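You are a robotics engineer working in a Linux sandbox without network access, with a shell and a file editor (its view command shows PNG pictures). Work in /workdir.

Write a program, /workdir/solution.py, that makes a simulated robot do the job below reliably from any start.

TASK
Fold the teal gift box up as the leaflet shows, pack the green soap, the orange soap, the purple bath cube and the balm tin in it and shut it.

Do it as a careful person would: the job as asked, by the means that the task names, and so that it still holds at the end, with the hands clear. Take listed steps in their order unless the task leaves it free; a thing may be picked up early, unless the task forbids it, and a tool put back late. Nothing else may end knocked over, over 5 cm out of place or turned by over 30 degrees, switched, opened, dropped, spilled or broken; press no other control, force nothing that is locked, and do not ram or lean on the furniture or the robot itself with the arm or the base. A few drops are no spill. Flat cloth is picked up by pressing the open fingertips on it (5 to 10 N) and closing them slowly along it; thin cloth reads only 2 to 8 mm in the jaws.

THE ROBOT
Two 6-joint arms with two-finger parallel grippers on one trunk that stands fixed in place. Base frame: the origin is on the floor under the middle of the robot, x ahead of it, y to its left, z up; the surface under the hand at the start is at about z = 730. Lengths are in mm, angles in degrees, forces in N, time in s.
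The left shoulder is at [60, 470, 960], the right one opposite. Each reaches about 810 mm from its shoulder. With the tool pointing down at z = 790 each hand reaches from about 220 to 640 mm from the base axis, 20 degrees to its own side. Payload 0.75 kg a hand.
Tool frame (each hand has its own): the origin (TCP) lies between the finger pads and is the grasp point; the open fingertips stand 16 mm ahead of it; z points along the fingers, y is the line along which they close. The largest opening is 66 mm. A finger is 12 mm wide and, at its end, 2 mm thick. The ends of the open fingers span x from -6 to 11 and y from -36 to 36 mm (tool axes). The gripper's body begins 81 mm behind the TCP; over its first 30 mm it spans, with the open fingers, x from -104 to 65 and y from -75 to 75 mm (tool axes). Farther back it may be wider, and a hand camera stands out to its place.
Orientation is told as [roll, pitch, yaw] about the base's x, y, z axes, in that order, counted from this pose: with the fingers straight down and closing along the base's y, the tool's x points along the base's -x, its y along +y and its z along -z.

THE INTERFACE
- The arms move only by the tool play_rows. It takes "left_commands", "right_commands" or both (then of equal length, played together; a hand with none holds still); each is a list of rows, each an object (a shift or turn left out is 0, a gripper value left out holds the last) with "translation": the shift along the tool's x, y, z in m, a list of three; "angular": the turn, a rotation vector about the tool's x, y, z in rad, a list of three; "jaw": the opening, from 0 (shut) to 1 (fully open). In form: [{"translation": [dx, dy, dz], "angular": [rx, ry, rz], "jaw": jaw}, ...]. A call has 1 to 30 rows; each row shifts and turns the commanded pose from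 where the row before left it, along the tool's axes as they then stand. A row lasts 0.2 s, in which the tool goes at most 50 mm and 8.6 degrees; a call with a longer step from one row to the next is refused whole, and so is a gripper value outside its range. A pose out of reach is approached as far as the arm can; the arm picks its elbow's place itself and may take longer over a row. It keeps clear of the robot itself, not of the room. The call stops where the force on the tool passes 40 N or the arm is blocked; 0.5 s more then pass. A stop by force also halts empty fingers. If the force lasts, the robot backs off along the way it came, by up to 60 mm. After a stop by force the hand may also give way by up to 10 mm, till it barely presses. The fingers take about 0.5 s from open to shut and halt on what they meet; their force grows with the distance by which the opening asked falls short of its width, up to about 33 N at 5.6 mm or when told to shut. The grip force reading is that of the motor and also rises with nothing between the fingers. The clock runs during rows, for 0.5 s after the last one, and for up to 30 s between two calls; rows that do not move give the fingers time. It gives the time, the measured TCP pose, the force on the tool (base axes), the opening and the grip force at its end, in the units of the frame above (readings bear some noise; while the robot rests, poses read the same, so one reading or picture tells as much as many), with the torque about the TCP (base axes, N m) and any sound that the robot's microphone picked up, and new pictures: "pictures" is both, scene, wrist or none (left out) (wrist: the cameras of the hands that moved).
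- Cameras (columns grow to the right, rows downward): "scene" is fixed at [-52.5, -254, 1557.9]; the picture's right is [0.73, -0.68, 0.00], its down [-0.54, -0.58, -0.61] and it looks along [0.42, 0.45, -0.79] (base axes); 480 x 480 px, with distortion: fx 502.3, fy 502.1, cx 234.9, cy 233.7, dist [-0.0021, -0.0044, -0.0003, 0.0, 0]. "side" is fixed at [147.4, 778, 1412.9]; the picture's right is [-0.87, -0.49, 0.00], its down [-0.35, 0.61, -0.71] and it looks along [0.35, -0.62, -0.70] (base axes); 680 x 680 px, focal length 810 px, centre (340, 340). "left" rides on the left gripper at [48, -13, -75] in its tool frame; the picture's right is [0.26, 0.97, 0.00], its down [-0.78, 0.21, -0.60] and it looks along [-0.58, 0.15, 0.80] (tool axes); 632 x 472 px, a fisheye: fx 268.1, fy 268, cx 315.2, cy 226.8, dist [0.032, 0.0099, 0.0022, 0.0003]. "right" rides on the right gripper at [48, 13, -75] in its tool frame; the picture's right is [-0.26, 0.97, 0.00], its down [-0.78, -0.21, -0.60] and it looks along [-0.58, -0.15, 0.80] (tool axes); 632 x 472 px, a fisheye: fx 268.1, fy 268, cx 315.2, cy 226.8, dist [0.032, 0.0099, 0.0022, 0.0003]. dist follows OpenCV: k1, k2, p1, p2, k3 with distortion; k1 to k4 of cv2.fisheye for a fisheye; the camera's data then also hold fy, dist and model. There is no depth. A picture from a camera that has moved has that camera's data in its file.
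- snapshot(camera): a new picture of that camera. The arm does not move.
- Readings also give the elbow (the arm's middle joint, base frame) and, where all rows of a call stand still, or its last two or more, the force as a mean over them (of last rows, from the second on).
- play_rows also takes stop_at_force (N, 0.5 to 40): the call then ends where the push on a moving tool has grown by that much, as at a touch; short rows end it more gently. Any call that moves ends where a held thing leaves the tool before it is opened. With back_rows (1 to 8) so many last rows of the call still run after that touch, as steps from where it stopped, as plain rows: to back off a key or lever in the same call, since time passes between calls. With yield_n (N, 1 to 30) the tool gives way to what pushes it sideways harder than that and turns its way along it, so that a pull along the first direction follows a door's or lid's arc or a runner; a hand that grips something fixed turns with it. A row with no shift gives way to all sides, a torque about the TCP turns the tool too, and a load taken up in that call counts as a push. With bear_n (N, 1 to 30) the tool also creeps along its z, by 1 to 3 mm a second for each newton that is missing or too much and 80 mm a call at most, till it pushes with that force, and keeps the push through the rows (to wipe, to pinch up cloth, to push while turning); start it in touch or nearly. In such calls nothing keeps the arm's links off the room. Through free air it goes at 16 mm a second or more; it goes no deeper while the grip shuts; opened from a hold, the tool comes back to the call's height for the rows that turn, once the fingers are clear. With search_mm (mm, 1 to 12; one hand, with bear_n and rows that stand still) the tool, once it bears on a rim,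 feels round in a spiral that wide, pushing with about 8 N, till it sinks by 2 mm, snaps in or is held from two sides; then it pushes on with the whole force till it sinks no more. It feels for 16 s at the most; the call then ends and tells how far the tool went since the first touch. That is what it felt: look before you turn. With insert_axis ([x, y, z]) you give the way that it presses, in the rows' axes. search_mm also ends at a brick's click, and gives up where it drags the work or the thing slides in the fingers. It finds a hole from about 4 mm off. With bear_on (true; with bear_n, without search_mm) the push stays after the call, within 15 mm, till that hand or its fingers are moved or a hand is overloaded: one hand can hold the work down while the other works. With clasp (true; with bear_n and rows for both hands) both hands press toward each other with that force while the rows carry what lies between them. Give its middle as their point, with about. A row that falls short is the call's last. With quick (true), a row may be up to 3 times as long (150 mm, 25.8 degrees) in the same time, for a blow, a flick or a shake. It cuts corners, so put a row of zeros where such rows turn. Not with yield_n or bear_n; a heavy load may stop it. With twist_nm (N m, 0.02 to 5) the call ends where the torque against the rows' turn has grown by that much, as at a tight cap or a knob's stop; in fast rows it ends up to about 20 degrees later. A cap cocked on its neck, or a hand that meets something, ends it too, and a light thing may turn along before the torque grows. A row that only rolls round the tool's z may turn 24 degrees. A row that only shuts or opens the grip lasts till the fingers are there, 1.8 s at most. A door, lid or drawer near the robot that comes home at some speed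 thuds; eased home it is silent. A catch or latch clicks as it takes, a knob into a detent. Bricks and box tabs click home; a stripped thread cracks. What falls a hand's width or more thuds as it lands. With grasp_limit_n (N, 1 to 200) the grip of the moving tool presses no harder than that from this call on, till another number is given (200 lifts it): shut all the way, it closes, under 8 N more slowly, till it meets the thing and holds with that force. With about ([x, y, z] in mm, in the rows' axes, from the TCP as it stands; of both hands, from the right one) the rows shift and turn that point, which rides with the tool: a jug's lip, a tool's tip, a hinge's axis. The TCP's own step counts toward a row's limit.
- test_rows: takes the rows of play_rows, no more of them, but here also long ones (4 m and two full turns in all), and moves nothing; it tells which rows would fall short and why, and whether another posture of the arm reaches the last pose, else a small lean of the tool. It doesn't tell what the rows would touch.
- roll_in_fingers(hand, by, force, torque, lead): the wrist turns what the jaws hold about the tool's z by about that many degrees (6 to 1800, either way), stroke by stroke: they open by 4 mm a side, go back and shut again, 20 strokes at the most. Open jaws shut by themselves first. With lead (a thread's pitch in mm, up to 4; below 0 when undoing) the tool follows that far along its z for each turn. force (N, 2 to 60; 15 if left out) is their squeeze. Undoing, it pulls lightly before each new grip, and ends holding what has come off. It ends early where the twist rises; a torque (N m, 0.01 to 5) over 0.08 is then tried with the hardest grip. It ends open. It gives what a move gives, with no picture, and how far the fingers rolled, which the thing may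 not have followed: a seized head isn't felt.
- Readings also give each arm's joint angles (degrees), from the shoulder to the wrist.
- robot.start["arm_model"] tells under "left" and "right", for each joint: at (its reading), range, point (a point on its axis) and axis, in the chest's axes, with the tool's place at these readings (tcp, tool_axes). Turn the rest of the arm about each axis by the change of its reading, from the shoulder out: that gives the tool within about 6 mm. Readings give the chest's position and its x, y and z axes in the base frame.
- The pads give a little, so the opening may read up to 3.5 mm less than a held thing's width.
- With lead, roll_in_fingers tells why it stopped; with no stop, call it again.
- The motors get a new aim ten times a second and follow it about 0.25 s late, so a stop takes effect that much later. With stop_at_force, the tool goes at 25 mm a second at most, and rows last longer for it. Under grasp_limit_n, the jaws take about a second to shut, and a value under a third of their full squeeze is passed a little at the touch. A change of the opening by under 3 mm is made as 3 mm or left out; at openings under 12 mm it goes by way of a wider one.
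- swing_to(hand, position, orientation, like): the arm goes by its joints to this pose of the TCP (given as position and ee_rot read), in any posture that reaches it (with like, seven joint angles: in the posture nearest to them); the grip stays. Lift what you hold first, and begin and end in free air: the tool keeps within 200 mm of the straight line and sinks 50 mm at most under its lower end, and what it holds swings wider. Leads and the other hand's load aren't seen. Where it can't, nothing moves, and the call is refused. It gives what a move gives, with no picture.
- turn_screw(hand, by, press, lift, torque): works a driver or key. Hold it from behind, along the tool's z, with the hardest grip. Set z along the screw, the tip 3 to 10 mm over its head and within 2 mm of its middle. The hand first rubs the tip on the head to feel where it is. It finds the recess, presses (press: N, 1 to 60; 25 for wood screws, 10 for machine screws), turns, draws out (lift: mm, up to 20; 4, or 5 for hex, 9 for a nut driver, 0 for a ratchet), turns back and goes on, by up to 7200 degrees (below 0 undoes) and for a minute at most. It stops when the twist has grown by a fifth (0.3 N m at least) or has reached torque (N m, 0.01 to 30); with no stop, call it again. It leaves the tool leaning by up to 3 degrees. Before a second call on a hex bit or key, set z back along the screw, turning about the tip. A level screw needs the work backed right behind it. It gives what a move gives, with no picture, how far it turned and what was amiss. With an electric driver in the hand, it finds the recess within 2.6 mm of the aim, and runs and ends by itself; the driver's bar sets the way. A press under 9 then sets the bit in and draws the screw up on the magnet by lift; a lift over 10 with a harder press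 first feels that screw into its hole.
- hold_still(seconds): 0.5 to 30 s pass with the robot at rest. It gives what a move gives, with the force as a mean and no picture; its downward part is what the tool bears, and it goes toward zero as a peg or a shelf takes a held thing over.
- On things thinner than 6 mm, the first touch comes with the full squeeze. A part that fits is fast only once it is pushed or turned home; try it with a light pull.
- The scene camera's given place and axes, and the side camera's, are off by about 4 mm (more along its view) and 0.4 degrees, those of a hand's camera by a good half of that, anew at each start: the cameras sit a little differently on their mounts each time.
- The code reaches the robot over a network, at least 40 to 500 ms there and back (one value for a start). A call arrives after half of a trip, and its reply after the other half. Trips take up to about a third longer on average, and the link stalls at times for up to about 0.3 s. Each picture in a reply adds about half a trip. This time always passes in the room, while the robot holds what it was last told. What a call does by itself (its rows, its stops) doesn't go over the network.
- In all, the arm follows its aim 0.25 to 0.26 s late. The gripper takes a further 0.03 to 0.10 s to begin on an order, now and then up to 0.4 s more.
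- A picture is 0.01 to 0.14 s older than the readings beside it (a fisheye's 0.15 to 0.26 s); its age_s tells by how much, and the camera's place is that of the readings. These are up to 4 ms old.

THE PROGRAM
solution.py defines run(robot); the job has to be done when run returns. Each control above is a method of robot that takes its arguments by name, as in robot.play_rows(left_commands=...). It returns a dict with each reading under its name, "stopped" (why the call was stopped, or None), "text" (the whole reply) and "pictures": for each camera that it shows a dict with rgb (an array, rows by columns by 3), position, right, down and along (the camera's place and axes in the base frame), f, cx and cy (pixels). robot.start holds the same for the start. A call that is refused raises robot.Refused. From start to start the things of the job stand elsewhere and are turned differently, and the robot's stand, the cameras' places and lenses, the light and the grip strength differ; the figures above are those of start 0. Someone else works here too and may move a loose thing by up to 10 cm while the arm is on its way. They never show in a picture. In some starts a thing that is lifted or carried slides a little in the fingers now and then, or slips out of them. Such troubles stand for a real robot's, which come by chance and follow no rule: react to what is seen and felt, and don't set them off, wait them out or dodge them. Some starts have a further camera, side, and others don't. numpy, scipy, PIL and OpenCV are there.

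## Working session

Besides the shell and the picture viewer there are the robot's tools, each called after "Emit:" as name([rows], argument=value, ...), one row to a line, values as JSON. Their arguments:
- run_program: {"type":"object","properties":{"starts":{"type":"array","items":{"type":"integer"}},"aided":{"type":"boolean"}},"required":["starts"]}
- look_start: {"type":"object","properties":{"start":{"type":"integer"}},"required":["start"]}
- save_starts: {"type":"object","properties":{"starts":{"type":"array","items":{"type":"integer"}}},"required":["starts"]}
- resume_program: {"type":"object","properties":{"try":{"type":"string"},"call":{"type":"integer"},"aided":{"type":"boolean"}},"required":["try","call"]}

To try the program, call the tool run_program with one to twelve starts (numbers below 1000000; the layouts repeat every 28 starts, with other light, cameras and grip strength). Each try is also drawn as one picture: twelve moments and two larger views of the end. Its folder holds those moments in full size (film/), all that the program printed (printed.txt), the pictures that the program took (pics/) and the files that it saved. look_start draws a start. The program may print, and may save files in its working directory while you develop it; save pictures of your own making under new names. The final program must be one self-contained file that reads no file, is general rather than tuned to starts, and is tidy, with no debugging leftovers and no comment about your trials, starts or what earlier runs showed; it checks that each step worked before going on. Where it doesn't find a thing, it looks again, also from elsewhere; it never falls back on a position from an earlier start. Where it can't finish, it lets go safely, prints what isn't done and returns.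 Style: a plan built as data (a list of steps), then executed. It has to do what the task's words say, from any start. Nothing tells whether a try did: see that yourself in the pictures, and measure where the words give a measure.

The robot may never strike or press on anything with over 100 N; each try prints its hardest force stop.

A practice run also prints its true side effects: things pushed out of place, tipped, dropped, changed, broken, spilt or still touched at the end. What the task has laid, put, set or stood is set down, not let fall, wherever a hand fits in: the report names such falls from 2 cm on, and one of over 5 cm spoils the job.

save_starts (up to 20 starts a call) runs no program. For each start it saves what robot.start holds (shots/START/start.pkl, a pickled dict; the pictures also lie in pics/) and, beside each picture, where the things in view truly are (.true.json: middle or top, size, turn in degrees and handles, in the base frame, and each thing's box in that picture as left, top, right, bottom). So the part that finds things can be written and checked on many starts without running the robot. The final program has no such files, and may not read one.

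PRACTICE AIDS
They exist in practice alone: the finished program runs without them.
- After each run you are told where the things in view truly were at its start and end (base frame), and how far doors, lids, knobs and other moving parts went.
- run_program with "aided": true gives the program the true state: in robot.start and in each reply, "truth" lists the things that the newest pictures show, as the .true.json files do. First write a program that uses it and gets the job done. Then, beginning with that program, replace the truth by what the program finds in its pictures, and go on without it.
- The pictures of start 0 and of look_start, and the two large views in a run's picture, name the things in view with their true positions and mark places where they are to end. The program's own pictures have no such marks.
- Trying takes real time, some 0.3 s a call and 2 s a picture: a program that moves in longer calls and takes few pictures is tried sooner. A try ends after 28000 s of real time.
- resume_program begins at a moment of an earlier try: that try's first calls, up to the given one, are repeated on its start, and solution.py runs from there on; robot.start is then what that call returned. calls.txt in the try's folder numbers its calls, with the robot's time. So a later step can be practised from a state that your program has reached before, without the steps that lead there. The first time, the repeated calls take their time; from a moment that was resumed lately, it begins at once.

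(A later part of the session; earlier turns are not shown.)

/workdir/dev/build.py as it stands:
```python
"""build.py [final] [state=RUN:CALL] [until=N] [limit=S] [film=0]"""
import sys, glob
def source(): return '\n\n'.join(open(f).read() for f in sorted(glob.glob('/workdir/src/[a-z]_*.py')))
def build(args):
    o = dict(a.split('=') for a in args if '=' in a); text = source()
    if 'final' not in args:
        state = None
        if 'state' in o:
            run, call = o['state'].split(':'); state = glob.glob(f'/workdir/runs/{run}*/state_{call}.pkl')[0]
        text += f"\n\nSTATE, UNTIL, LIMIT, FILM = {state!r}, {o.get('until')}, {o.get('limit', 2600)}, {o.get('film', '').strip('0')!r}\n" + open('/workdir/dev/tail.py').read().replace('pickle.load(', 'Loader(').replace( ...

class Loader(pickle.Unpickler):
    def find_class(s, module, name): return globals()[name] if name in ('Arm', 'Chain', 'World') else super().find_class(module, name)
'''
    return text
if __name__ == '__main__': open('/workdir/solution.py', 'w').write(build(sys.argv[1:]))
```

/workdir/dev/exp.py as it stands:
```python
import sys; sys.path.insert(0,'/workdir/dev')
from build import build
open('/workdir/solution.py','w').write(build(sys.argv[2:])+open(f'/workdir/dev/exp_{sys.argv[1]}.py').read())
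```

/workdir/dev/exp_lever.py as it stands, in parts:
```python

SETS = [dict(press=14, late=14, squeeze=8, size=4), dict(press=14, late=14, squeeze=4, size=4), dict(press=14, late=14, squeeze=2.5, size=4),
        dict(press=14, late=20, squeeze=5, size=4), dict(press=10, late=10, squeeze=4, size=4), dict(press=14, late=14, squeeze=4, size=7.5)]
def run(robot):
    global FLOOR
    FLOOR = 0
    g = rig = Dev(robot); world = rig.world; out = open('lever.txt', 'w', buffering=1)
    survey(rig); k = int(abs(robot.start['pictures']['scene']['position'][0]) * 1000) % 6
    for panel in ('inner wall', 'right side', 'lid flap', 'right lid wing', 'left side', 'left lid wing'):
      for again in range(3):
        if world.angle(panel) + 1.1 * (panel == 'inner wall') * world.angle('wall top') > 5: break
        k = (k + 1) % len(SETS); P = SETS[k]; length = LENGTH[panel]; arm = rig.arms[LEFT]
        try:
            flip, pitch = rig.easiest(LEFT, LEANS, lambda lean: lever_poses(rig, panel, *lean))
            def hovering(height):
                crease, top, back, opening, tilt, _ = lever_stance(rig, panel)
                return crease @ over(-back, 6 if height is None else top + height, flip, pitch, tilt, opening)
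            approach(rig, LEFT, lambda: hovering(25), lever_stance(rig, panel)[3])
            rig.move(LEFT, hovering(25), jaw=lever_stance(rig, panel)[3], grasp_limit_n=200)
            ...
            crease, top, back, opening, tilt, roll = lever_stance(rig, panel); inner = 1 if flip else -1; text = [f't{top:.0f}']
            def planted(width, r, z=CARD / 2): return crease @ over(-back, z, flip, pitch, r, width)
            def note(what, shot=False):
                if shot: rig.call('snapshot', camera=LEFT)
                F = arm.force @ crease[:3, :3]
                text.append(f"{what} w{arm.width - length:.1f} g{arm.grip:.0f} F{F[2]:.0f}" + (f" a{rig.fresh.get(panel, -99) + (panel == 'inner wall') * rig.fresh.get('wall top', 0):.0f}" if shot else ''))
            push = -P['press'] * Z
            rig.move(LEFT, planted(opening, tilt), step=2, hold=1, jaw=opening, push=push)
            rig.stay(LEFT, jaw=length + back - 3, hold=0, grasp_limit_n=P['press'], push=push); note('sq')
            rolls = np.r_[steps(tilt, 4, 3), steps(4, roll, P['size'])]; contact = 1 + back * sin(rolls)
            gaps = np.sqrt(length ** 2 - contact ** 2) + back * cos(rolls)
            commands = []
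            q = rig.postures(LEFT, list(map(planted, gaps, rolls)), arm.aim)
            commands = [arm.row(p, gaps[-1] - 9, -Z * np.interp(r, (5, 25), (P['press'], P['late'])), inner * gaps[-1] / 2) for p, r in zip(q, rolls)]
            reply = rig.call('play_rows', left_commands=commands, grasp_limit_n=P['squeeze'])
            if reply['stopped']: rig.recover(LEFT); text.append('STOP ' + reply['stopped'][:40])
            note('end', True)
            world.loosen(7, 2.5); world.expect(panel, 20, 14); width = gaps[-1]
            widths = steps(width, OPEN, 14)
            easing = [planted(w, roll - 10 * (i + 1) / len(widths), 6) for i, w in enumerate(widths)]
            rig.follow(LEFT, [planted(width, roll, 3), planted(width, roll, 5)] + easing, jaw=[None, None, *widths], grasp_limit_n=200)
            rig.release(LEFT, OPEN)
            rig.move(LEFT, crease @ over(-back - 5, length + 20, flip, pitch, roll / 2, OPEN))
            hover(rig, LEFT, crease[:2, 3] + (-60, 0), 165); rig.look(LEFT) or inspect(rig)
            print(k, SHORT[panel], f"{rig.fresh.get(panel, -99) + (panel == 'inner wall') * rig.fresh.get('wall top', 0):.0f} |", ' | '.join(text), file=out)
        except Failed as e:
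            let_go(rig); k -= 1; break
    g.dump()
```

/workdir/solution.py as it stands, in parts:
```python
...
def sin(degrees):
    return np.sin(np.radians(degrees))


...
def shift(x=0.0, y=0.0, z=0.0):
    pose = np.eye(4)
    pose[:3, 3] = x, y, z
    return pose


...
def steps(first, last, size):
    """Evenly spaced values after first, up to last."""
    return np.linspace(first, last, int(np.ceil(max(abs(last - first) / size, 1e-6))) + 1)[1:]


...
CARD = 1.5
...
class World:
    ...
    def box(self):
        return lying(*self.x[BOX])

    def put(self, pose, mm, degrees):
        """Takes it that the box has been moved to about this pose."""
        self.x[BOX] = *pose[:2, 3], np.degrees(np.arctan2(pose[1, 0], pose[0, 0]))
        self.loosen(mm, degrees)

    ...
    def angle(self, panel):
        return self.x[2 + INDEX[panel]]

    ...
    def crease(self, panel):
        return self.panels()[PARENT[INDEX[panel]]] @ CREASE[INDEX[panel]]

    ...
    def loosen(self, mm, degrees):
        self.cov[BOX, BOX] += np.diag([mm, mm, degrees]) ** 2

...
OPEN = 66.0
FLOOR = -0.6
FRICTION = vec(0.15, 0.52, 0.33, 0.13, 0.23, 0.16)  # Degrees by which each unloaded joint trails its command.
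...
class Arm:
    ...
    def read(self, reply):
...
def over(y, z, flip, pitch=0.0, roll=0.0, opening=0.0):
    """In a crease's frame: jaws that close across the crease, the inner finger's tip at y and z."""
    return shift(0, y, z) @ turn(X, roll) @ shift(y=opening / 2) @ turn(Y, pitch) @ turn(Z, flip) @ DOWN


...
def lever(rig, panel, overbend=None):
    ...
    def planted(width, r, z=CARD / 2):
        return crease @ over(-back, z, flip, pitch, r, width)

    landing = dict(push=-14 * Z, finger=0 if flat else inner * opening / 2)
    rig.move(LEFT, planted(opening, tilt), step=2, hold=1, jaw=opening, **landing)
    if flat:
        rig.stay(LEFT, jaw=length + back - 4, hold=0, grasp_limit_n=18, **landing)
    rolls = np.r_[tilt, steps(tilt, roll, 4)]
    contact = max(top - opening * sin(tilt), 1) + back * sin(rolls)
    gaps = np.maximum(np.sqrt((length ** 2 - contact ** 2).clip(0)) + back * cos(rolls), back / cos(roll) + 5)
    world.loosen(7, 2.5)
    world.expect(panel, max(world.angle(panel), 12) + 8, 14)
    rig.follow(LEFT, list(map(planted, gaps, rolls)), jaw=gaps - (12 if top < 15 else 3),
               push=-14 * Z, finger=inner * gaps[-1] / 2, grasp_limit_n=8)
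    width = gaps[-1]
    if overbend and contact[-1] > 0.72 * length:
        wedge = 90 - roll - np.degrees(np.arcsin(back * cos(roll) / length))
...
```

View /tmp/m0.png

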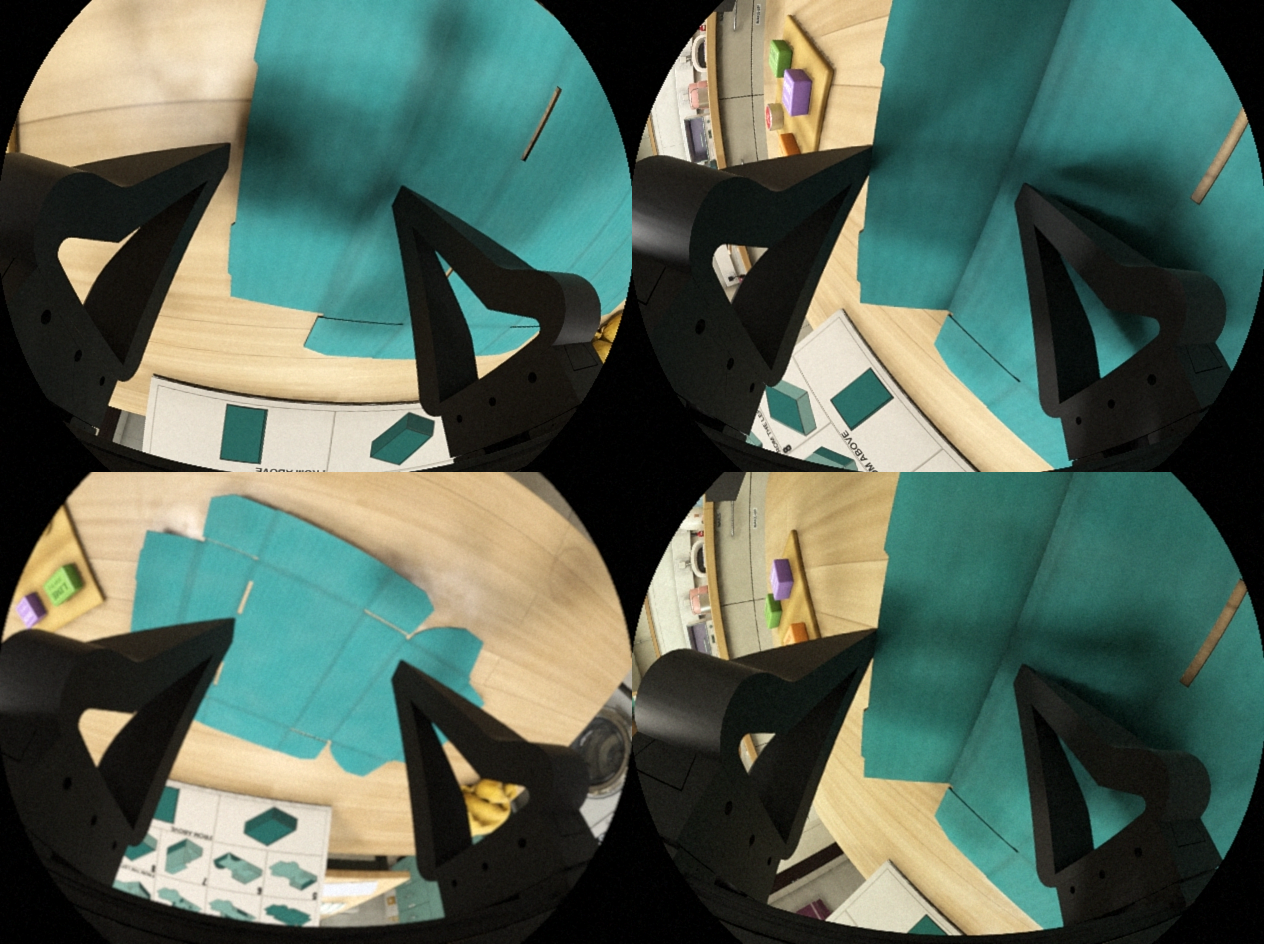

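```bash
cd /workdir; python3 - <<'EOF'
s=open('dev/exp_lever.py').read()
a=s.index('SETS = ['); b=s.index('def run')
s=s[:a]+"SETS = [dict(press=14, squeeze=8, drift=12), dict(press=10, squeeze=8, drift=12), dict(press=12, squeeze=5, drift=12)]\n"+s[b:]
s=s.replace("FLOOR = 0","FLOOR = -0.6").replace("* 1000) % 6","* 1000) % 3")
s=s.replace("def planted(width, r, z=CARD / 2): return crease @ over(-back, z, flip, pitch, r, width)",
 "def planted(width, r, z=CARD / 2): return crease @ over(-back - P['drift'] * np.interp(r, (0, 12, 46), (0, .5, 1)), z + 2.0 * sin(max(r, 0)), flip, pitch, r, width)")
s=s.replace("steps(4, roll, P['size'])","steps(4, roll, 4)").replace("-Z * np.interp(r, (5, 25), (P['press'], P['late']))","push")
s=s.replace("planted(width, roll, 3), planted(width, roll, 5)]","planted(width, roll, 2), planted(width, roll, 4)]").replace("over(-back - 5, length","over(-back - 5 - P['drift'], length")
s=s.replace("world.loosen(7, 2.5); world.expect","world.put(shift(*-7 * crease[:3, 1]) @ world.box(), 7, 2.5); before = world.x[:2].copy(); world.expect")
s=s.replace(""":.0f} |", ' | '.join(text)""",""":.0f} d{(world.x[:2] - before) @ crease[:2, 1] - 7:.0f} |", ' | '.join(text)""")
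open('dev/exp_lever.py','w').write(s)
EOF
python3 dev/exp.py lever; python3 -c "import ast;ast.parse(open('solution.py').read())"
```

```text
(no output)
```

Emit:
run_program(starts=[15,19,21,2], aided=true)

```text
start 15: the program ran to its end; ended at 371 s after 218 calls; force stops 0; side effects: none; picture: runs/048_start15/film.png
truly, at the start (base frame, mm): teal gift box middle [446.0, 249.0, 731.0], turned 1.0 degrees; green soap middle [330.0, -125.0, 747.0], turned 44.0 degrees; teal gift box inside top [446.0, 250.0, 732.0], turned 1.0 degrees; orange soap middle [450.0, -134.0, 747.0], turned 37.0 degrees; purple bath cube middle [395.0, -70.0, 747.0], turned 46.0 degrees; balm tin middle [384.0, -190.0, 747.0], turned 40.0 degrees; teal gift box left front ear middle [329.0, 161.0, 731.0], turned to -0.0 degrees (shut 90.0, open 0.0); teal gift box front wall middle [447.0, 162.0, 731.0], turned to -0.0 degrees (shut 90.0, open 0.0); teal gift box wall top middle [447.0, 133.0, 731.0], turned to 0.0 degrees (shut 90.0, open 0.0); teal gift box left side middle [328.0, 248.0, 731.0], turned to -0.0 degrees (shut 90.0, open 0.0); teal gift box inner wall middle [448.0, 104.0, 731.0], turned to 0.0 degrees (shut 90.0, open 0.0); teal gift box left back ear middle [327.0, 334.0, 731.0], turned to 0.0 degrees (shut 90.0, open 0.0); bamboo soap board middle [390.0, -130.0, 734.0], turned 40.0 degrees; teal gift box back wall middle [445.0, 336.0, 731.0], turned to -0.0 degrees (shut 90.0, open 0.0); teal gift box right front ear middle [565.0, 164.0, 731.0], turned to -0.0 degrees (shut 90.0, open 0.0); teal gift box right side middle [564.0, 250.0, 731.0], turned to -0.0 degrees (shut 90.0, open 0.0)
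truly, at the end (base frame, mm): teal gift box middle [433.0, 262.0, 731.0], turned 1.0 degrees; green soap middle [330.0, -125.0, 747.0], turned 44.0 degrees; teal gift box inside top [433.0, 263.0, 732.0], turned 1.0 degrees; orange soap middle [450.0, -134.0, 747.0], turned 37.0 degrees; purple bath cube middle [395.0, -70.0, 747.0], turned 46.0 degrees; balm tin middle [384.0, -190.0, 747.0], turned 40.0 degrees; teal gift box left lid wing middle [321.0, 432.0, 734.0], turned to 7.3 degrees (shut 90.0, open 0.0); teal gift box left back ear middle [313.0, 345.0, 734.0], turned to 0.1 degrees (shut 90.0, open 0.0); teal gift box lid middle [428.0, 432.0, 731.0], turned to 0.0 degrees (shut 90.0, open 0.0); teal gift box lid flap middle [426.0, 511.0, 731.0], turned to 1.2 degrees (shut 90.0, open 0.0); teal gift box back wall middle [430.0, 349.0, 731.0], turned to -0.0 degrees (shut 90.0, open 0.0); teal gift box left side middle [315.0, 259.0, 734.0], turned to 6.3 degrees (shut 90.0, open 0.0); teal gift box right lid wing middle [535.0, 438.0, 733.0], turned to 5.9 degrees (shut 90.0, open 0.0); bamboo soap board middle [390.0, -130.0, 734.0], turned 40.0 degrees; teal gift box right back ear middle [548.0, 351.0, 731.0], turned to 0.1 degrees (shut 90.0, open 0.0); teal gift box left front ear middle [317.0, 173.0, 734.0], turned to 0.1 degrees (shut 90.0, open 0.0)
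truly, parts that move: teal gift box left front ear turns from 90 (shut) to 0 (open) degrees: -0 at the start, -0 to 0.1 on the way, 0.1 at the end; teal gift box front wall turns from 90 (shut) to 0 (open) degrees: -0 at the start, -0.3 to 0.1 on the way, 0 at the end; teal gift box wall top turns from 90 (shut) to 0 (open) degrees: 0 at the start, 0 to 11.6 on the way, 0.6 at the end; teal gift box left side turns from 90 (shut) to 0 (open) degrees: -0 at the start, -0 to 6.3 on the way, 6.3 at the end; teal gift box inner wall turns from 90 (shut) to 0 (open) degrees: 0 at the start, -0.1 to 43.7 on the way, 18.4 at the end; teal gift box left back ear turns from 90 (shut) to 0 (open) degrees: 0 at the start, 0 to 0.2 on the way, 0.1 at the end; teal gift box back wall turns from 90 (shut) to 0 (open) degrees: -0 at the start, -0.6 to 0.1 on the way, -0 at the end; teal gift box right front ear turns from 90 (shut) to 0 (open) degrees: -0 at the start, -0 to -0 on the way, 0 at the end

start 19: the program ran to its end; ended at 240 s after 143 calls; force stops 0; side effects: none; picture: runs/048_start19/film.png
truly, at the start (base frame, mm): teal gift box middle [380.0, 225.0, 731.0], turned -8.0 degrees; green soap middle [463.0, -88.0, 747.0], turned -146.0 degrees; teal gift box inside top [380.0, 226.0, 732.0], turned -8.0 degrees; orange soap middle [346.0, -58.0, 747.0], turned -153.0 degrees; purple bath cube middle [388.0, -131.0, 747.0], turned -144.0 degrees; balm tin middle [421.0, -15.0, 747.0], turned -150.0 degrees; teal gift box front wall middle [368.0, 139.0, 731.0], turned to -0.0 degrees (shut 90.0, open 0.0); teal gift box wall top middle [364.0, 110.0, 731.0], turned to -0.0 degrees (shut 90.0, open 0.0); teal gift box inner wall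 middle [360.0, 81.0, 731.0], turned to 0.0 degrees (shut 90.0, open 0.0); teal gift box right front ear middle [485.0, 123.0, 731.0], turned to -0.0 degrees (shut 90.0, open 0.0); teal gift box right side middle [497.0, 209.0, 731.0], turned to -0.0 degrees (shut 90.0, open 0.0); teal gift box left front ear middle [251.0, 155.0, 731.0], turned to -0.0 degrees (shut 90.0, open 0.0); teal gift box left side middle [263.0, 241.0, 731.0], turned to -0.0 degrees (shut 90.0, open 0.0); teal gift box back wall middle [392.0, 311.0, 731.0], turned to -0.0 degrees (shut 90.0, open 0.0); bamboo soap board middle [404.0, -73.0, 734.0], turned -150.0 degrees; teal gift box right back ear middle [508.0, 294.0, 731.0], turned to 0.0 degrees (shut 90.0, open 0.0)
truly, at the end (base frame, mm): teal gift box middle [319.0, 248.0, 731.0], turned -5.0 degrees; green soap middle [463.0, -88.0, 747.0], turned -146.0 degrees; teal gift box inside top [319.0, 249.0, 732.0], turned -5.0 degrees; orange soap middle [346.0, -58.0, 747.0], turned -153.0 degrees; purple bath cube middle [388.0, -131.0, 747.0], turned -144.0 degrees; balm tin middle [421.0, -15.0, 747.0], turned -150.0 degrees; teal gift box right lid wing middle [441.0, 410.0, 731.0], turned to 0.1 degrees (shut 90.0, open 0.0); teal gift box lid middle [334.0, 417.0, 731.0], turned to 0.0 degrees (shut 90.0, open 0.0); teal gift box right back ear middle [444.0, 323.0, 731.0], turned to 0.2 degrees (shut 90.0, open 0.0); teal gift box lid flap middle [341.0, 495.0, 736.0], turned to 12.4 degrees (shut 90.0, open 0.0); teal gift box back wall middle [327.0, 334.0, 731.0], turned to -0.0 degrees (shut 90.0, open 0.0); teal gift box right side middle [437.0, 237.0, 731.0], turned to 0.1 degrees (shut 90.0, open 0.0); teal gift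 box left lid wing middle [227.0, 429.0, 731.0], turned to 0.1 degrees (shut 90.0, open 0.0); teal gift box left back ear middle [209.0, 344.0, 731.0], turned to 0.1 degrees (shut 90.0, open 0.0); bamboo soap board middle [404.0, -73.0, 734.0], turned -150.0 degrees; teal gift box right front ear middle [429.0, 151.0, 731.0], turned to 0.0 degrees (shut 90.0, open 0.0)
truly, parts that move: teal gift box front wall turns from 90 (shut) to 0 (open) degrees: -0 at the start, -0 to 0.1 on the way, -0 at the end; teal gift box wall top turns from 90 (shut) to 0 (open) degrees: -0 at the start, -0 to 0.6 on the way, 0.6 at the end; teal gift box inner wall turns from 90 (shut) to 0 (open) degrees: 0 at the start, -0.2 to 4.9 on the way, 4.9 at the end; teal gift box right front ear turns from 90 (shut) to 0 (open) degrees: -0 at the start, -0 to 0.1 on the way, 0 at the end; teal gift box right side turns from 90 (shut) to 0 (open) degrees: -0 at the start, -0 to 0.1 on the way, 0.1 at the end; teal gift box left front ear turns from 90 (shut) to 0 (open) degrees: -0 at the start, -0 to -0 on the way, 0 at the end; teal gift box left side turns from 90 (shut) to 0 (open) degrees: -0 at the start, -0 to -0 on the way, 0 at the end; teal gift box back wall turns from 90 (shut) to 0 (open) degrees: -0 at the start, -0.2 to -0 on the way, -0 at the end

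start 21: the program ran to its end; ended at 220 s after 139 calls; force stops 0; side effects: none; picture: runs/048_start21/film.png
truly, at the start (base frame, mm): teal gift box middle [449.0, 206.0, 731.0], turned -23.0 degrees; green soap middle [346.0, -134.0, 747.0], turned 20.0 degrees; teal gift box inside top [450.0, 207.0, 732.0], turned -23.0 degrees; orange soap middle [453.0, -191.0, 747.0], turned 13.0 degrees; purple bath cube middle [429.0, -110.0, 747.0], turned 22.0 degrees; balm tin middle [370.0, -215.0, 747.0], turned 16.0 degrees; teal gift box left front ear middle [307.0, 172.0, 731.0], turned to -0.0 degrees (shut 90.0, open 0.0); teal gift box left side middle [340.0, 252.0, 731.0], turned to -0.0 degrees (shut 90.0, open 0.0); teal gift box front wall middle [416.0, 126.0, 731.0], turned to -0.0 degrees (shut 90.0, open 0.0); teal gift box wall top middle [404.0, 99.0, 731.0], turned to 0.0 degrees (shut 90.0, open 0.0); teal gift box inner wall middle [393.0, 72.0, 731.0], turned to 0.0 degrees (shut 90.0, open 0.0); teal gift box left back ear middle [374.0, 331.0, 731.0], turned to 0.0 degrees (shut 90.0, open 0.0); teal gift box back wall middle [483.0, 286.0, 731.0], turned to -0.0 degrees (shut 90.0, open 0.0); teal gift box right front ear middle [524.0, 80.0, 731.0], turned to -0.0 degrees (shut 90.0, open 0.0); teal gift box right side middle [558.0, 160.0, 731.0], turned to -0.0 degrees (shut 90.0, open 0.0); bamboo soap board middle [400.0, -162.0, 734.0], turned 16.0 degrees
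truly, at the end (base frame, mm): teal gift box middle [452.0, 201.0, 731.0], turned -21.0 degrees; green soap middle [346.0, -134.0, 747.0], turned 20.0 degrees; teal gift box inside top [452.0, 203.0, 732.0], turned -21.0 degrees; orange soap middle [453.0, -191.0, 747.0], turned 13.0 degrees; purple bath cube middle [429.0, -110.0, 747.0], turned 22.0 degrees; balm tin middle [370.0, -215.0, 747.0], turned 16.0 degrees; teal gift box left lid wing middle [413.0, 401.0, 733.0], turned to 5.7 degrees (shut 90.0, open 0.0); teal gift box left back ear middle [373.0, 324.0, 733.0], turned to 0.0 degrees (shut 90.0, open 0.0); teal gift box lid middle [513.0, 360.0, 731.0], turned to -0.0 degrees (shut 90.0, open 0.0); teal gift box lid flap middle [540.0, 432.0, 741.0], turned to 25.4 degrees (shut 90.0, open 0.0); teal gift box back wall middle [483.0, 282.0, 731.0], turned to -0.0 degrees (shut 90.0, open 0.0); teal gift box left side middle [342.0, 244.0, 733.0], turned to 5.0 degrees (shut 90.0, open 0.0); bamboo soap board middle [400.0, -162.0, 734.0], turned 16.0 degrees; teal gift box right lid wing middle [614.0, 325.0, 736.0], turned to 13.7 degrees (shut 90.0, open 0.0); teal gift box right back ear middle [593.0, 240.0, 731.0], turned to -0.0 degrees (shut 90.0, open 0.0); teal gift box left front ear middle [311.0, 163.0, 734.0], turned to 0.5 degrees (shut 90.0, open 0.0)
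truly, parts that move: teal gift box left front ear turns from 90 (shut) to 0 (open) degrees: -0 at the start, -0 to 0.5 on the way, 0.5 at the end; teal gift box left side turns from 90 (shut) to 0 (open) degrees: -0 at the start, -0 to 5 on the way, 5 at the end; teal gift box front wall turns from 90 (shut) to 0 (open) degrees: -0 at the start, -0.1 to 0.3 on the way, 0.3 at the end; teal gift box wall top turns from 90 (shut) to 0 (open) degrees: 0 at the start, 0 to 10.6 on the way, 0.3 at the end; teal gift box inner wall turns from 90 (shut) to 0 (open) degrees: 0 at the start, 0 to 36.7 on the way, 13 at the end; teal gift box left back ear turns from 90 (shut) to 0 (open) degrees: 0 at the start, 0 to 0 on the way, 0 at the end; teal gift box back wall turns from 90 (shut) to 0 (open) degrees: -0 at the start, -0.1 to -0 on the way, -0 at the end; teal gift box right front ear turns from 90 (shut) to 0 (open) degrees: -0 at the start, -0 to -0 on the way, 0 at the end

start 2: the program ran to its end; ended at 189 s after 111 calls; force stops 1, the hardest at 40 N; side effects: none; picture: runs/048_start2/film.png
truly, at the start (base frame, mm): teal gift box middle [374.0, 193.0, 731.0], turned 17.0 degrees; green soap middle [288.0, -146.0, 747.0], turned 74.0 degrees; teal gift box inside top [374.0, 194.0, 732.0], turned 17.0 degrees; orange soap middle [396.0, -94.0, 747.0], turned 67.0 degrees; purple bath cube middle [317.0, -65.0, 747.0], turned 76.0 degrees; balm tin middle [367.0, -175.0, 747.0], turned 70.0 degrees; bamboo soap board middle [342.0, -120.0, 734.0], turned 70.0 degrees; teal gift box left front ear middle [287.0, 76.0, 731.0], turned to -0.0 degrees (shut 90.0, open 0.0); teal gift box left side middle [261.0, 159.0, 731.0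], turned to -0.0 degrees (shut 90.0, open 0.0); teal gift box front wall middle [400.0, 110.0, 731.0], turned to -0.0 degrees (shut 90.0, open 0.0); teal gift box wall top middle [408.0, 82.0, 731.0], turned to 0.0 degrees (shut 90.0, open 0.0); teal gift box inner wall middle [417.0, 55.0, 731.0], turned to 0.0 degrees (shut 90.0, open 0.0); teal gift box left back ear middle [237.0, 241.0, 731.0], turned to 0.0 degrees (shut 90.0, open 0.0); teal gift box back wall middle [349.0, 276.0, 731.0], turned to -0.0 degrees (shut 90.0, open 0.0); teal gift box right front ear middle [512.0, 145.0, 731.0], turned to -0.0 degrees (shut 90.0, open 0.0); teal gift box right side middle [487.0, 228.0, 731.0], turned to -0.0 degrees (shut 90.0, open 0.0)
truly, at the end (base frame, mm): teal gift box middle [319.0, 206.0, 731.0], turned 18.0 degrees; green soap middle [288.0, -146.0, 747.0], turned 74.0 degrees; teal gift box inside top [318.0, 207.0, 732.0], turned 18.0 degrees; orange soap middle [396.0, -94.0, 747.0], turned 67.0 degrees; purple bath cube middle [317.0, -65.0, 747.0], turned 76.0 degrees; balm tin middle [367.0, -175.0, 747.0], turned 70.0 degrees; teal gift box right lid wing middle [369.0, 403.0, 731.0], turned to 1.4 degrees (shut 90.0, open 0.0); teal gift box lid flap middle [244.0, 441.0, 740.0], turned to 23.3 degrees (shut 90.0, open 0.0); teal gift box lid middle [267.0, 368.0, 731.0], turned to 0.0 degrees (shut 90.0, open 0.0); teal gift box right back ear middle [405.0, 323.0, 731.0], turned to 0.2 degrees (shut 90.0, open 0.0); teal gift box back wall middle [292.0, 288.0, 731.0], turned to -0.0 degrees (shut 90.0, open 0.0); teal gift box right side middle [431.0, 241.0, 731.0], turned to 0.1 degrees (shut 90.0, open 0.0); teal gift box left lid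 wing middle [164.0, 338.0, 731.0], turned to 0.1 degrees (shut 90.0, open 0.0); bamboo soap board middle [342.0, -120.0, 734.0], turned 70.0 degrees; teal gift box left back ear middle [180.0, 252.0, 731.0], turned to 0.1 degrees (shut 90.0, open 0.0); teal gift box right front ear middle [457.0, 159.0, 731.0], turned to 0.1 degrees (shut 90.0, open 0.0)
truly, parts that move: teal gift box left front ear turns from 90 (shut) to 0 (open) degrees: -0 at the start, -0 to -0 on the way, 0 at the end; teal gift box left side turns from 90 (shut) to 0 (open) degrees: -0 at the start, -0 to 0.1 on the way, 0.1 at the end; teal gift box front wall turns from 90 (shut) to 0 (open) degrees: -0 at the start, -0.8 to 0.5 on the way, 0 at the end; teal gift box wall top turns from 90 (shut) to 0 (open) degrees: 0 at the start, 0 to 13.6 on the way, 2 at the end; teal gift box inner wall turns from 90 (shut) to 0 (open) degrees: 0 at the start, 0 to 44.6 on the way, 18.7 at the end; teal gift box left back ear turns from 90 (shut) to 0 (open) degrees: 0 at the start, 0 to 0.1 on the way, 0.1 at the end; teal gift box back wall turns from 90 (shut) to 0 (open) degrees: -0 at the start, -0 to 0.1 on the way, -0 at the end; teal gift box right front ear turns from 90 (shut) to 0 (open) degrees: -0 at the start, -0 to 0.1 on the way, 0.1 at the end
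```

```bash
cd /workdir; for s in 15 19 21 2; do sed "s/^/$s: /" runs/048_start$s/lever.txt; done | cut -c1-150
```

```text
15: 2 iw 3 d-13 | t0 | sq w9.4 g9 F20 | end w-6.5 g0 F14 a3
15: 0 iw 19 d-19 | t3 | sq w7.4 g7 F22 | end w1.5 g6 F16 a55
15: 1 rs 0 d-15 | t0 | sq w9.6 g9 F17 | end w-5.4 g0 F10 a0
15: 2 rs 0 d-11 | t0 | sq w8.5 g10 F18 | end w-5.8 g0 F12 a0
15: 0 rs 0 d-13 | t0 | sq w10.5 g14 F22 | end w-5.4 g0 F13 a0
15: 1 flap 0 d-7 | t0 | sq w10.0 g6 F22 | end w-3.5 g0 F12 a0
15: 2 flap 0 d-11 | t0 | sq w9.5 g7 F22 | end w-2.6 g0 F13 a0
15: 0 flap 0 d-10 | t0 | sq w8.6 g3 F19 | end w-5.7 g0 F14 a0
15: 1 rlw 0 d-7 | t0 | sq w10.2 g8 F13 | end w-4.3 g0 F9 a0
15: 2 rlw 6 d-11 | t1 | sq w10.0 g6 F17 | end w-4.5 g0 F11 a6
15: 0 ls 6 d-11 | t0 | sq w5.2 g1 F20 | end w-7.4 g0 F14 a6
15: 1 llw 0 d-12 | t0 | sq w6.0 g1 F11 | end w-4.3 g0 F10 a0
15: 2 llw 1 d-14 | t0 | sq w8.7 g0 F17 | end w-4.3 g0 F16 a1
15: 0 llw 7 d-13 | t1 | sq w8.9 g0 F12 | end w-4.3 g0 F13 a7
19: 1 iw 0 d-10 | t0 | sq w8.7 g10 F16 | end w-5.4 g0 F9 a0
19: 2 iw 5 d-5 | t0 | sq w9.8 g13 F20 | end w-4.6 g0 F10 a5
19: 0 rs 0 d-14 | t0 | sq w5.9 g4 F18 | end w-5.9 g0 F12 a0
19: 1 rs 0 d-11 | t0 | sq w7.0 g8 F17 | end w-3.3 g0 F10 a0
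19: 2 rs 0 d-13 | t0 | sq w6.3 g4 F18 | end w-6.3 g0 F10 a0
19: 0 flap 12 d-10 | t0 | sq w10.6 g10 F22 | end w-2.4 g0 F16 a12
19: 1 rlw 0 d-7 | t0 | sq w9.0 g5 F15 | end w-1.7 g0 F9 a0
19: 2 rlw 0 d-15 | t1 | sq w8.7 g4 F20 | end w-2.1 g0 F11 a0
19: 0 rlw 0 d-12 | t1 | sq w9.0 g5 F22 | end w-4.3 g0 F13 a0
21: 1 iw 13 d-18 | t0 | sq w7.5 g4 F16 | end w-2.1 g3 F10 a47
21: 2 flap 3 d-8 | t0 | sq w9.2 g4 F17 | end w-5.0 g0 F13 a3
21: 0 flap 26 d-15 | t2 | sq w10.3 g6 F21 | end w0.8 g5 F17 a56
21: 1 rlw 0 d-13 | t0 | sq w9.9 g5 F15 | end w-2.0 g0 F2 a0
21: 2 rlw 14 d-17 | t0 | sq w10.5 g8 F17 | end w-2.5 g0 F11 a14
21: 0 ls 5 d-14 | t0 | sq w6.9 g6 F22 | end w-5.3 g0 F19 a5
21: 1 llw 0 d-11 | t0 | sq w7.6 g0 F11 | end w-4.3 g0 F9 a0
21: 2 llw 6 d-10 | t0 | sq w8.8 g2 F15 | end w-4.3 g0 F14 a6
2: 2 iw 4 d-18 | t0 | sq w8.3 g9 F21 | end w-2.4 g0 F13 a4
2: 0 rs 0 d-12 | t0 | sq w9.6 g12 F20 | end w-6.3 g0 F11 a0
2: 1 rs 0 d-10 | t0 | sq w10.8 g9 F17 | end w-4.4 g0 F9 a0
2: 2 rs 0 d-14 | t0 | sq w10.4 g10 F19 | end w-5.5 g0 F9 a0
2: 0 flap 23 d-21 | t0 | sq w10.2 g10 F26 | end w3.9 g6 F22 a58
2: 1 rlw 1 d-6 | t0 | sq w9.4 g8 F15 | end w-3.2 g0 F8 a1
```

```bash
cd /workdir; python3 - <<'EOF'
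s=open('dev/exp_lever.py').read()
a=s.index('SETS = ['); b=s.index('def run')
s=s[:a]+"SETS = [dict(press=14, squeeze=8, drift=-5, size=4), dict(press=14, squeeze=8, drift=0, size=1.6), dict(press=14, squeeze=8, drift=-5, size=1.6)]\n"+s[b:]
s=s.replace("for again in range(3):","for again in range(5):").replace("world.angle('wall top') > 5: break","world.angle('wall top') > 15: break")
s=s.replace("np.r_[steps(tilt, 4, 3), steps(4, roll, 4)]","np.r_[steps(tilt, 4, min(3, P['size'])), steps(4, 25, P['size']), steps(25, roll, 4)]")
s=s.replace("shift(*-7 * crease[:3, 1]) @ world.box()","world.box()").replace("crease[:2, 1] - 7:.0f","crease[:2, 1]:.0f")
s=s.replace("contact = 1 + back * sin(rolls)","contact = max(top - opening * sin(tilt), 1) + back * sin(rolls)")
open('dev/exp_lever.py','w').write(s)
EOF
python3 dev/exp.py lever; python3 -c "import ast;ast.parse(open('solution.py').read())"
```

```text
(no output)
```

Emit:
run_program(starts=[15,19,21,43], aided=true)

```text
start 15: the program ran to its end; ended at 399 s after 221 calls; force stops 0; side effects: none; picture: runs/049_start15/film.png
truly, at the start (base frame, mm): teal gift box middle [446.0, 249.0, 731.0], turned 1.0 degrees; green soap middle [330.0, -125.0, 747.0], turned 44.0 degrees; teal gift box inside top [446.0, 250.0, 732.0], turned 1.0 degrees; orange soap middle [450.0, -134.0, 747.0], turned 37.0 degrees; purple bath cube middle [395.0, -70.0, 747.0], turned 46.0 degrees; balm tin middle [384.0, -190.0, 747.0], turned 40.0 degrees; teal gift box left front ear middle [329.0, 161.0, 731.0], turned to -0.0 degrees (shut 90.0, open 0.0); teal gift box front wall middle [447.0, 162.0, 731.0], turned to -0.0 degrees (shut 90.0, open 0.0); teal gift box wall top middle [447.0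, 133.0, 731.0], turned to 0.0 degrees (shut 90.0, open 0.0); teal gift box left side middle [328.0, 248.0, 731.0], turned to -0.0 degrees (shut 90.0, open 0.0); teal gift box inner wall middle [448.0, 104.0, 731.0], turned to 0.0 degrees (shut 90.0, open 0.0); teal gift box left back ear middle [327.0, 334.0, 731.0], turned to 0.0 degrees (shut 90.0, open 0.0); bamboo soap board middle [390.0, -130.0, 734.0], turned 40.0 degrees; teal gift box back wall middle [445.0, 336.0, 731.0], turned to -0.0 degrees (shut 90.0, open 0.0); teal gift box right front ear middle [565.0, 164.0, 731.0], turned to -0.0 degrees (shut 90.0, open 0.0); teal gift box right side middle [564.0, 250.0, 731.0], turned to -0.0 degrees (shut 90.0, open 0.0)
truly, at the end (base frame, mm): teal gift box middle [424.0, 249.0, 731.0], turned 2.0 degrees; green soap middle [330.0, -125.0, 747.0], turned 44.0 degrees; teal gift box inside top [424.0, 250.0, 732.0], turned 2.0 degrees; orange soap middle [450.0, -134.0, 747.0], turned 37.0 degrees; purple bath cube middle [395.0, -70.0, 747.0], turned 46.0 degrees; balm tin middle [384.0, -190.0, 747.0], turned 40.0 degrees; teal gift box left lid wing middle [310.0, 417.0, 731.0], turned to 1.2 degrees (shut 90.0, open 0.0); teal gift box left back ear middle [306.0, 330.0, 742.0], turned to 0.1 degrees (shut 90.0, open 0.0); teal gift box lid flap middle [415.0, 496.0, 740.0], turned to 22.5 degrees (shut 90.0, open 0.0); teal gift box lid middle [418.0, 418.0, 731.0], turned to 0.0 degrees (shut 90.0, open 0.0); teal gift box back wall middle [421.0, 336.0, 731.0], turned to -0.0 degrees (shut 90.0, open 0.0); teal gift box left side middle [309.0, 244.0, 742.0], turned to 23.6 degrees (shut 90.0, open 0.0); teal gift box right lid wing middle [524.0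, 426.0, 738.0], turned to 20.5 degrees (shut 90.0, open 0.0); bamboo soap board middle [390.0, -130.0, 734.0], turned 40.0 degrees; teal gift box right back ear middle [536.0, 339.0, 742.0], turned to 0.0 degrees (shut 90.0, open 0.0); teal gift box left front ear middle [312.0, 158.0, 742.0], turned to 0.0 degrees (shut 90.0, open 0.0)
truly, parts that move: teal gift box left front ear turns from 90 (shut) to 0 (open) degrees: -0 at the start, -0 to -0 on the way, 0 at the end; teal gift box front wall turns from 90 (shut) to 0 (open) degrees: -0 at the start, -0.1 to -0 on the way, 0 at the end; teal gift box wall top turns from 90 (shut) to 0 (open) degrees: 0 at the start, 0 to 11.7 on the way, 0 at the end; teal gift box left side turns from 90 (shut) to 0 (open) degrees: -0 at the start, -0 to 54.3 on the way, 23.6 at the end; teal gift box inner wall turns from 90 (shut) to 0 (open) degrees: 0 at the start, 0 to 37.6 on the way, 13.9 at the end; teal gift box left back ear turns from 90 (shut) to 0 (open) degrees: 0 at the start, 0 to 0.1 on the way, 0.1 at the end; teal gift box back wall turns from 90 (shut) to 0 (open) degrees: -0 at the start, -0.1 to -0 on the way, -0 at the end; teal gift box right front ear turns from 90 (shut) to 0 (open) degrees: -0 at the start, -0 to -0 on the way, 0 at the end

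start 19: the program ran to its end; ended at 269 s after 157 calls; force stops 0; side effects: none; picture: runs/049_start19/film.png
truly, at the start (base frame, mm): teal gift box middle [380.0, 225.0, 731.0], turned -8.0 degrees; green soap middle [463.0, -88.0, 747.0], turned -146.0 degrees; teal gift box inside top [380.0, 226.0, 732.0], turned -8.0 degrees; orange soap middle [346.0, -58.0, 747.0], turned -153.0 degrees; purple bath cube middle [388.0, -131.0, 747.0], turned -144.0 degrees; balm tin middle [421.0, -15.0, 747.0], turned -150.0 degrees; teal gift box front wall middle [368.0, 139.0, 731.0], turned to -0.0 degrees (shut 90.0, open 0.0); teal gift box wall top middle [364.0, 110.0, 731.0], turned to -0.0 degrees (shut 90.0, open 0.0); teal gift box inner wall middle [360.0, 81.0, 731.0], turned to 0.0 degrees (shut 90.0, open 0.0); teal gift box right front ear middle [485.0, 123.0, 731.0], turned to -0.0 degrees (shut 90.0, open 0.0); teal gift box right side middle [497.0, 209.0, 731.0], turned to -0.0 degrees (shut 90.0, open 0.0); teal gift box left front ear middle [251.0, 155.0, 731.0], turned to -0.0 degrees (shut 90.0, open 0.0); teal gift box left side middle [263.0, 241.0, 731.0], turned to -0.0 degrees (shut 90.0, open 0.0); teal gift box back wall middle [392.0, 311.0, 731.0], turned to -0.0 degrees (shut 90.0, open 0.0); bamboo soap board middle [404.0, -73.0, 734.0], turned -150.0 degrees; teal gift box right back ear middle [508.0, 294.0, 731.0], turned to 0.0 degrees (shut 90.0, open 0.0)
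truly, at the end (base frame, mm): teal gift box middle [374.0, 236.0, 731.0], turned -12.0 degrees; green soap middle [463.0, -88.0, 747.0], turned -146.0 degrees; teal gift box inside top [374.0, 237.0, 732.0], turned -12.0 degrees; orange soap middle [346.0, -58.0, 747.0], turned -153.0 degrees; purple bath cube middle [388.0, -131.0, 747.0], turned -144.0 degrees; balm tin middle [421.0, -15.0, 747.0], turned -150.0 degrees; teal gift box left lid wing middle [305.0, 426.0, 738.0], turned to 21.6 degrees (shut 90.0, open 0.0); teal gift box left back ear middle [276.0, 344.0, 731.0], turned to 0.0 degrees (shut 90.0, open 0.0); teal gift box lid middle [408.0, 402.0, 731.0], turned to 0.0 degrees (shut 90.0, open 0.0); teal gift box lid flap middle [423.0, 476.0, 742.0], turned to 28.7 degrees (shut 90.0, open 0.0); teal gift box back wall middle [391.0, 321.0, 731.0], turned to -0.0 degrees (shut 90.0, open 0.0); teal gift box left side middle [258.0, 260.0, 731.0], turned to 0.1 degrees (shut 90.0, open 0.0); teal gift box right lid wing middle [513.0, 383.0, 736.0], turned to 14.6 degrees (shut 90.0, open 0.0); teal gift box right back ear middle [505.0, 296.0, 740.0], turned to 0.1 degrees (shut 90.0, open 0.0); bamboo soap board middle [404.0, -73.0, 734.0], turned -150.0 degrees; teal gift box left front ear middle [241.0, 175.0, 731.0], turned to 0.4 degrees (shut 90.0, open 0.0)
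truly, parts that move: teal gift box front wall turns from 90 (shut) to 0 (open) degrees: -0 at the start, -6.2 to 0.7 on the way, 0 at the end; teal gift box wall top turns from 90 (shut) to 0 (open) degrees: -0 at the start, -0 to 14 on the way, 1.9 at the end; teal gift box inner wall turns from 90 (shut) to 0 (open) degrees: 0 at the start, -0.7 to 36.6 on the way, 13.4 at the end; teal gift box right front ear turns from 90 (shut) to 0 (open) degrees: -0 at the start, -0 to 1.3 on the way, 0.9 at the end; teal gift box right side turns from 90 (shut) to 0 (open) degrees: -0 at the start, -0 to 48.8 on the way, 20.6 at the end; teal gift box left front ear turns from 90 (shut) to 0 (open) degrees: -0 at the start, -0 to 0.4 on the way, 0.4 at the end; teal gift box left side turns from 90 (shut) to 0 (open) degrees: -0 at the start, -0.2 to 0.1 on the way, 0.1 at the end; teal gift box back wall turns from 90 (shut) to 0 (open) degrees: -0 at the start, -1.4 to 1.2 on the way, -0 at the end

start 21: the program ran to its end; ended at 175 s after 103 calls; force stops 0; side effects: none; picture: runs/049_start21/film.png
truly, at the start (base frame, mm): teal gift box middle [449.0, 206.0, 731.0], turned -23.0 degrees; green soap middle [346.0, -134.0, 747.0], turned 20.0 degrees; teal gift box inside top [450.0, 207.0, 732.0], turned -23.0 degrees; orange soap middle [453.0, -191.0, 747.0], turned 13.0 degrees; purple bath cube middle [429.0, -110.0, 747.0], turned 22.0 degrees; balm tin middle [370.0, -215.0, 747.0], turned 16.0 degrees; teal gift box left front ear middle [307.0, 172.0, 731.0], turned to -0.0 degrees (shut 90.0, open 0.0); teal gift box left side middle [340.0, 252.0, 731.0], turned to -0.0 degrees (shut 90.0, open 0.0); teal gift box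 front wall middle [416.0, 126.0, 731.0], turned to -0.0 degrees (shut 90.0, open 0.0); teal gift box wall top middle [404.0, 99.0, 731.0], turned to 0.0 degrees (shut 90.0, open 0.0); teal gift box inner wall middle [393.0, 72.0, 731.0], turned to 0.0 degrees (shut 90.0, open 0.0); teal gift box left back ear middle [374.0, 331.0, 731.0], turned to 0.0 degrees (shut 90.0, open 0.0); teal gift box back wall middle [483.0, 286.0, 731.0], turned to -0.0 degrees (shut 90.0, open 0.0); teal gift box right front ear middle [524.0, 80.0, 731.0], turned to -0.0 degrees (shut 90.0, open 0.0); teal gift box right side middle [558.0, 160.0, 731.0], turned to -0.0 degrees (shut 90.0, open 0.0); bamboo soap board middle [400.0, -162.0, 734.0], turned 16.0 degrees
truly, at the end (base frame, mm): teal gift box middle [455.0, 201.0, 731.0], turned -25.0 degrees; green soap middle [346.0, -134.0, 747.0], turned 20.0 degrees; teal gift box inside top [456.0, 202.0, 732.0], turned -25.0 degrees; orange soap middle [453.0, -191.0, 747.0], turned 13.0 degrees; purple bath cube middle [429.0, -110.0, 747.0], turned 22.0 degrees; balm tin middle [370.0, -215.0, 747.0], turned 16.0 degrees; teal gift box left lid wing middle [431.0, 402.0, 739.0], turned to 22.3 degrees (shut 90.0, open 0.0); teal gift box left back ear middle [385.0, 328.0, 740.0], turned to 0.0 degrees (shut 90.0, open 0.0); teal gift box lid middle [526.0, 355.0, 731.0], turned to 0.0 degrees (shut 90.0, open 0.0); teal gift box lid flap middle [558.0, 425.0, 740.0], turned to 22.0 degrees (shut 90.0, open 0.0); teal gift box back wall middle [491.0, 280.0, 731.0], turned to -0.0 degrees (shut 90.0, open 0.0); teal gift box left side middle [349.0, 250.0, 740.0], turned to 18.9 degrees (shut 90.0, open 0.0); bamboo soap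 board middle [400.0, -162.0, 734.0], turned 16.0 degrees; teal gift box right lid wing middle [625.0, 313.0, 731.0], turned to 0.0 degrees (shut 90.0, open 0.0); teal gift box right back ear middle [598.0, 230.0, 731.0], turned to 0.1 degrees (shut 90.0, open 0.0); teal gift box left front ear middle [313.0, 171.0, 740.0], turned to 0.1 degrees (shut 90.0, open 0.0)
truly, parts that move: teal gift box left front ear turns from 90 (shut) to 0 (open) degrees: -0 at the start, -0 to 0.1 on the way, 0.1 at the end; teal gift box left side turns from 90 (shut) to 0 (open) degrees: -0 at the start, -0 to 52 on the way, 18.9 at the end; teal gift box front wall turns from 90 (shut) to 0 (open) degrees: -0 at the start, -0.1 to -0 on the way, 0 at the end; teal gift box wall top turns from 90 (shut) to 0 (open) degrees: 0 at the start, 0 to 10.2 on the way, 0.3 at the end; teal gift box inner wall turns from 90 (shut) to 0 (open) degrees: 0 at the start, 0 to 38.7 on the way, 14.4 at the end; teal gift box left back ear turns from 90 (shut) to 0 (open) degrees: 0 at the start, 0 to 0 on the way, 0 at the end; teal gift box back wall turns from 90 (shut) to 0 (open) degrees: -0 at the start, -0.1 to -0 on the way, -0 at the end; teal gift box right front ear turns from 90 (shut) to 0 (open) degrees: -0 at the start, -0 to -0 on the way, 0 at the end

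start 43: the program ran to its end; ended at 659 s after 378 calls; force stops 0; side effects: none; picture: runs/049_start43/film.png
truly, at the start (base frame, mm): teal gift box middle [446.0, 249.0, 731.0], turned 1.0 degrees; green soap middle [330.0, -125.0, 747.0], turned 44.0 degrees; teal gift box inside top [446.0, 250.0, 732.0], turned 1.0 degrees; orange soap middle [450.0, -134.0, 747.0], turned 37.0 degrees; purple bath cube middle [395.0, -70.0, 747.0], turned 46.0 degrees; balm tin middle [384.0, -190.0, 747.0], turned 40.0 degrees; teal gift box left front ear middle [329.0, 161.0, 731.0], turned to -0.0 degrees (shut 90.0, open 0.0); bamboo soap board middle [390.0, -130.0, 734.0], turned 40.0 degrees; teal gift box front wall middle [447.0, 162.0, 731.0], turned to -0.0 degrees (shut 90.0, open 0.0); teal gift box left side middle [328.0, 248.0, 731.0], turned to -0.0 degrees (shut 90.0, open 0.0); teal gift box wall top middle [447.0, 133.0, 731.0], turned to 0.0 degrees (shut 90.0, open 0.0); teal gift box inner wall middle [448.0, 104.0, 731.0], turned to 0.0 degrees (shut 90.0, open 0.0); teal gift box left back ear middle [327.0, 334.0, 731.0], turned to 0.0 degrees (shut 90.0, open 0.0); teal gift box back wall middle [445.0, 336.0, 731.0], turned to -0.0 degrees (shut 90.0, open 0.0); teal gift box right front ear middle [565.0, 164.0, 731.0], turned to -0.0 degrees (shut 90.0, open 0.0); teal gift box right side middle [564.0, 250.0, 731.0], turned to -0.0 degrees (shut 90.0, open 0.0)
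truly, at the end (base frame, mm): teal gift box middle [421.0, 275.0, 731.0], turned 1.0 degrees; green soap middle [330.0, -125.0, 747.0], turned 44.0 degrees; teal gift box inside top [421.0, 277.0, 732.0], turned 1.0 degrees; orange soap middle [450.0, -134.0, 747.0], turned 37.0 degrees; purple bath cube middle [395.0, -70.0, 747.0], turned 46.0 degrees; balm tin middle [384.0, -190.0, 747.0], turned 40.0 degrees; teal gift box left lid wing middle [311.0, 447.0, 735.0], turned to 10.8 degrees (shut 90.0, open 0.0); teal gift box left back ear middle [306.0, 360.0, 744.0], turned to 0.3 degrees (shut 90.0, open 0.0); teal gift box lid middle [419.0, 445.0, 731.0], turned to 0.0 degrees (shut 90.0, open 0.0); teal gift box lid flap middle [417.0, 524.0, 731.0], turned to 1.2 degrees (shut 90.0, open 0.0); teal gift box back wall middle [420.0, 362.0, 731.0], turned to -0.0 degrees (shut 90.0, open 0.0); teal gift box left side middle [306.0, 274.0, 744.0], turned to 28.5 degrees (shut 90.0, open 0.0); teal gift box right lid wing middle [524.0, 450.0, 739.0], turned to 24.6 degrees (shut 90.0, open 0.0); bamboo soap board middle [390.0, -130.0, 734.0], turned 40.0 degrees; teal gift box right back ear middle [535.0, 363.0, 742.0], turned to 0.0 degrees (shut 90.0, open 0.0); teal gift box left front ear middle [308.0, 187.0, 744.0], turned to 0.1 degrees (shut 90.0, open 0.0)
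truly, parts that move: teal gift box left front ear turns from 90 (shut) to 0 (open) degrees: -0 at the start, -0 to 0.9 on the way, 0.1 at the end; teal gift box front wall turns from 90 (shut) to 0 (open) degrees: -0 at the start, -0.3 to 0.6 on the way, 0 at the end; teal gift box left side turns from 90 (shut) to 0 (open) degrees: -0 at the start, -0.1 to 60.3 on the way, 28.5 at the end; teal gift box wall top turns from 90 (shut) to 0 (open) degrees: 0 at the start, 0 to 1.3 on the way, 0.8 at the end; teal gift box inner wall turns from 90 (shut) to 0 (open) degrees: 0 at the start, -0.2 to 1.3 on the way, 0.3 at the end; teal gift box left back ear turns from 90 (shut) to 0 (open) degrees: 0 at the start, 0 to 0.6 on the way, 0.3 at the end; teal gift box back wall turns from 90 (shut) to 0 (open) degrees: -0 at the start, -0.3 to 1.5 on the way, -0 at the end; teal gift box right front ear turns from 90 (shut) to 0 (open) degrees: -0 at the start, -0 to 1.3 on the way, 0.8 at the end
```

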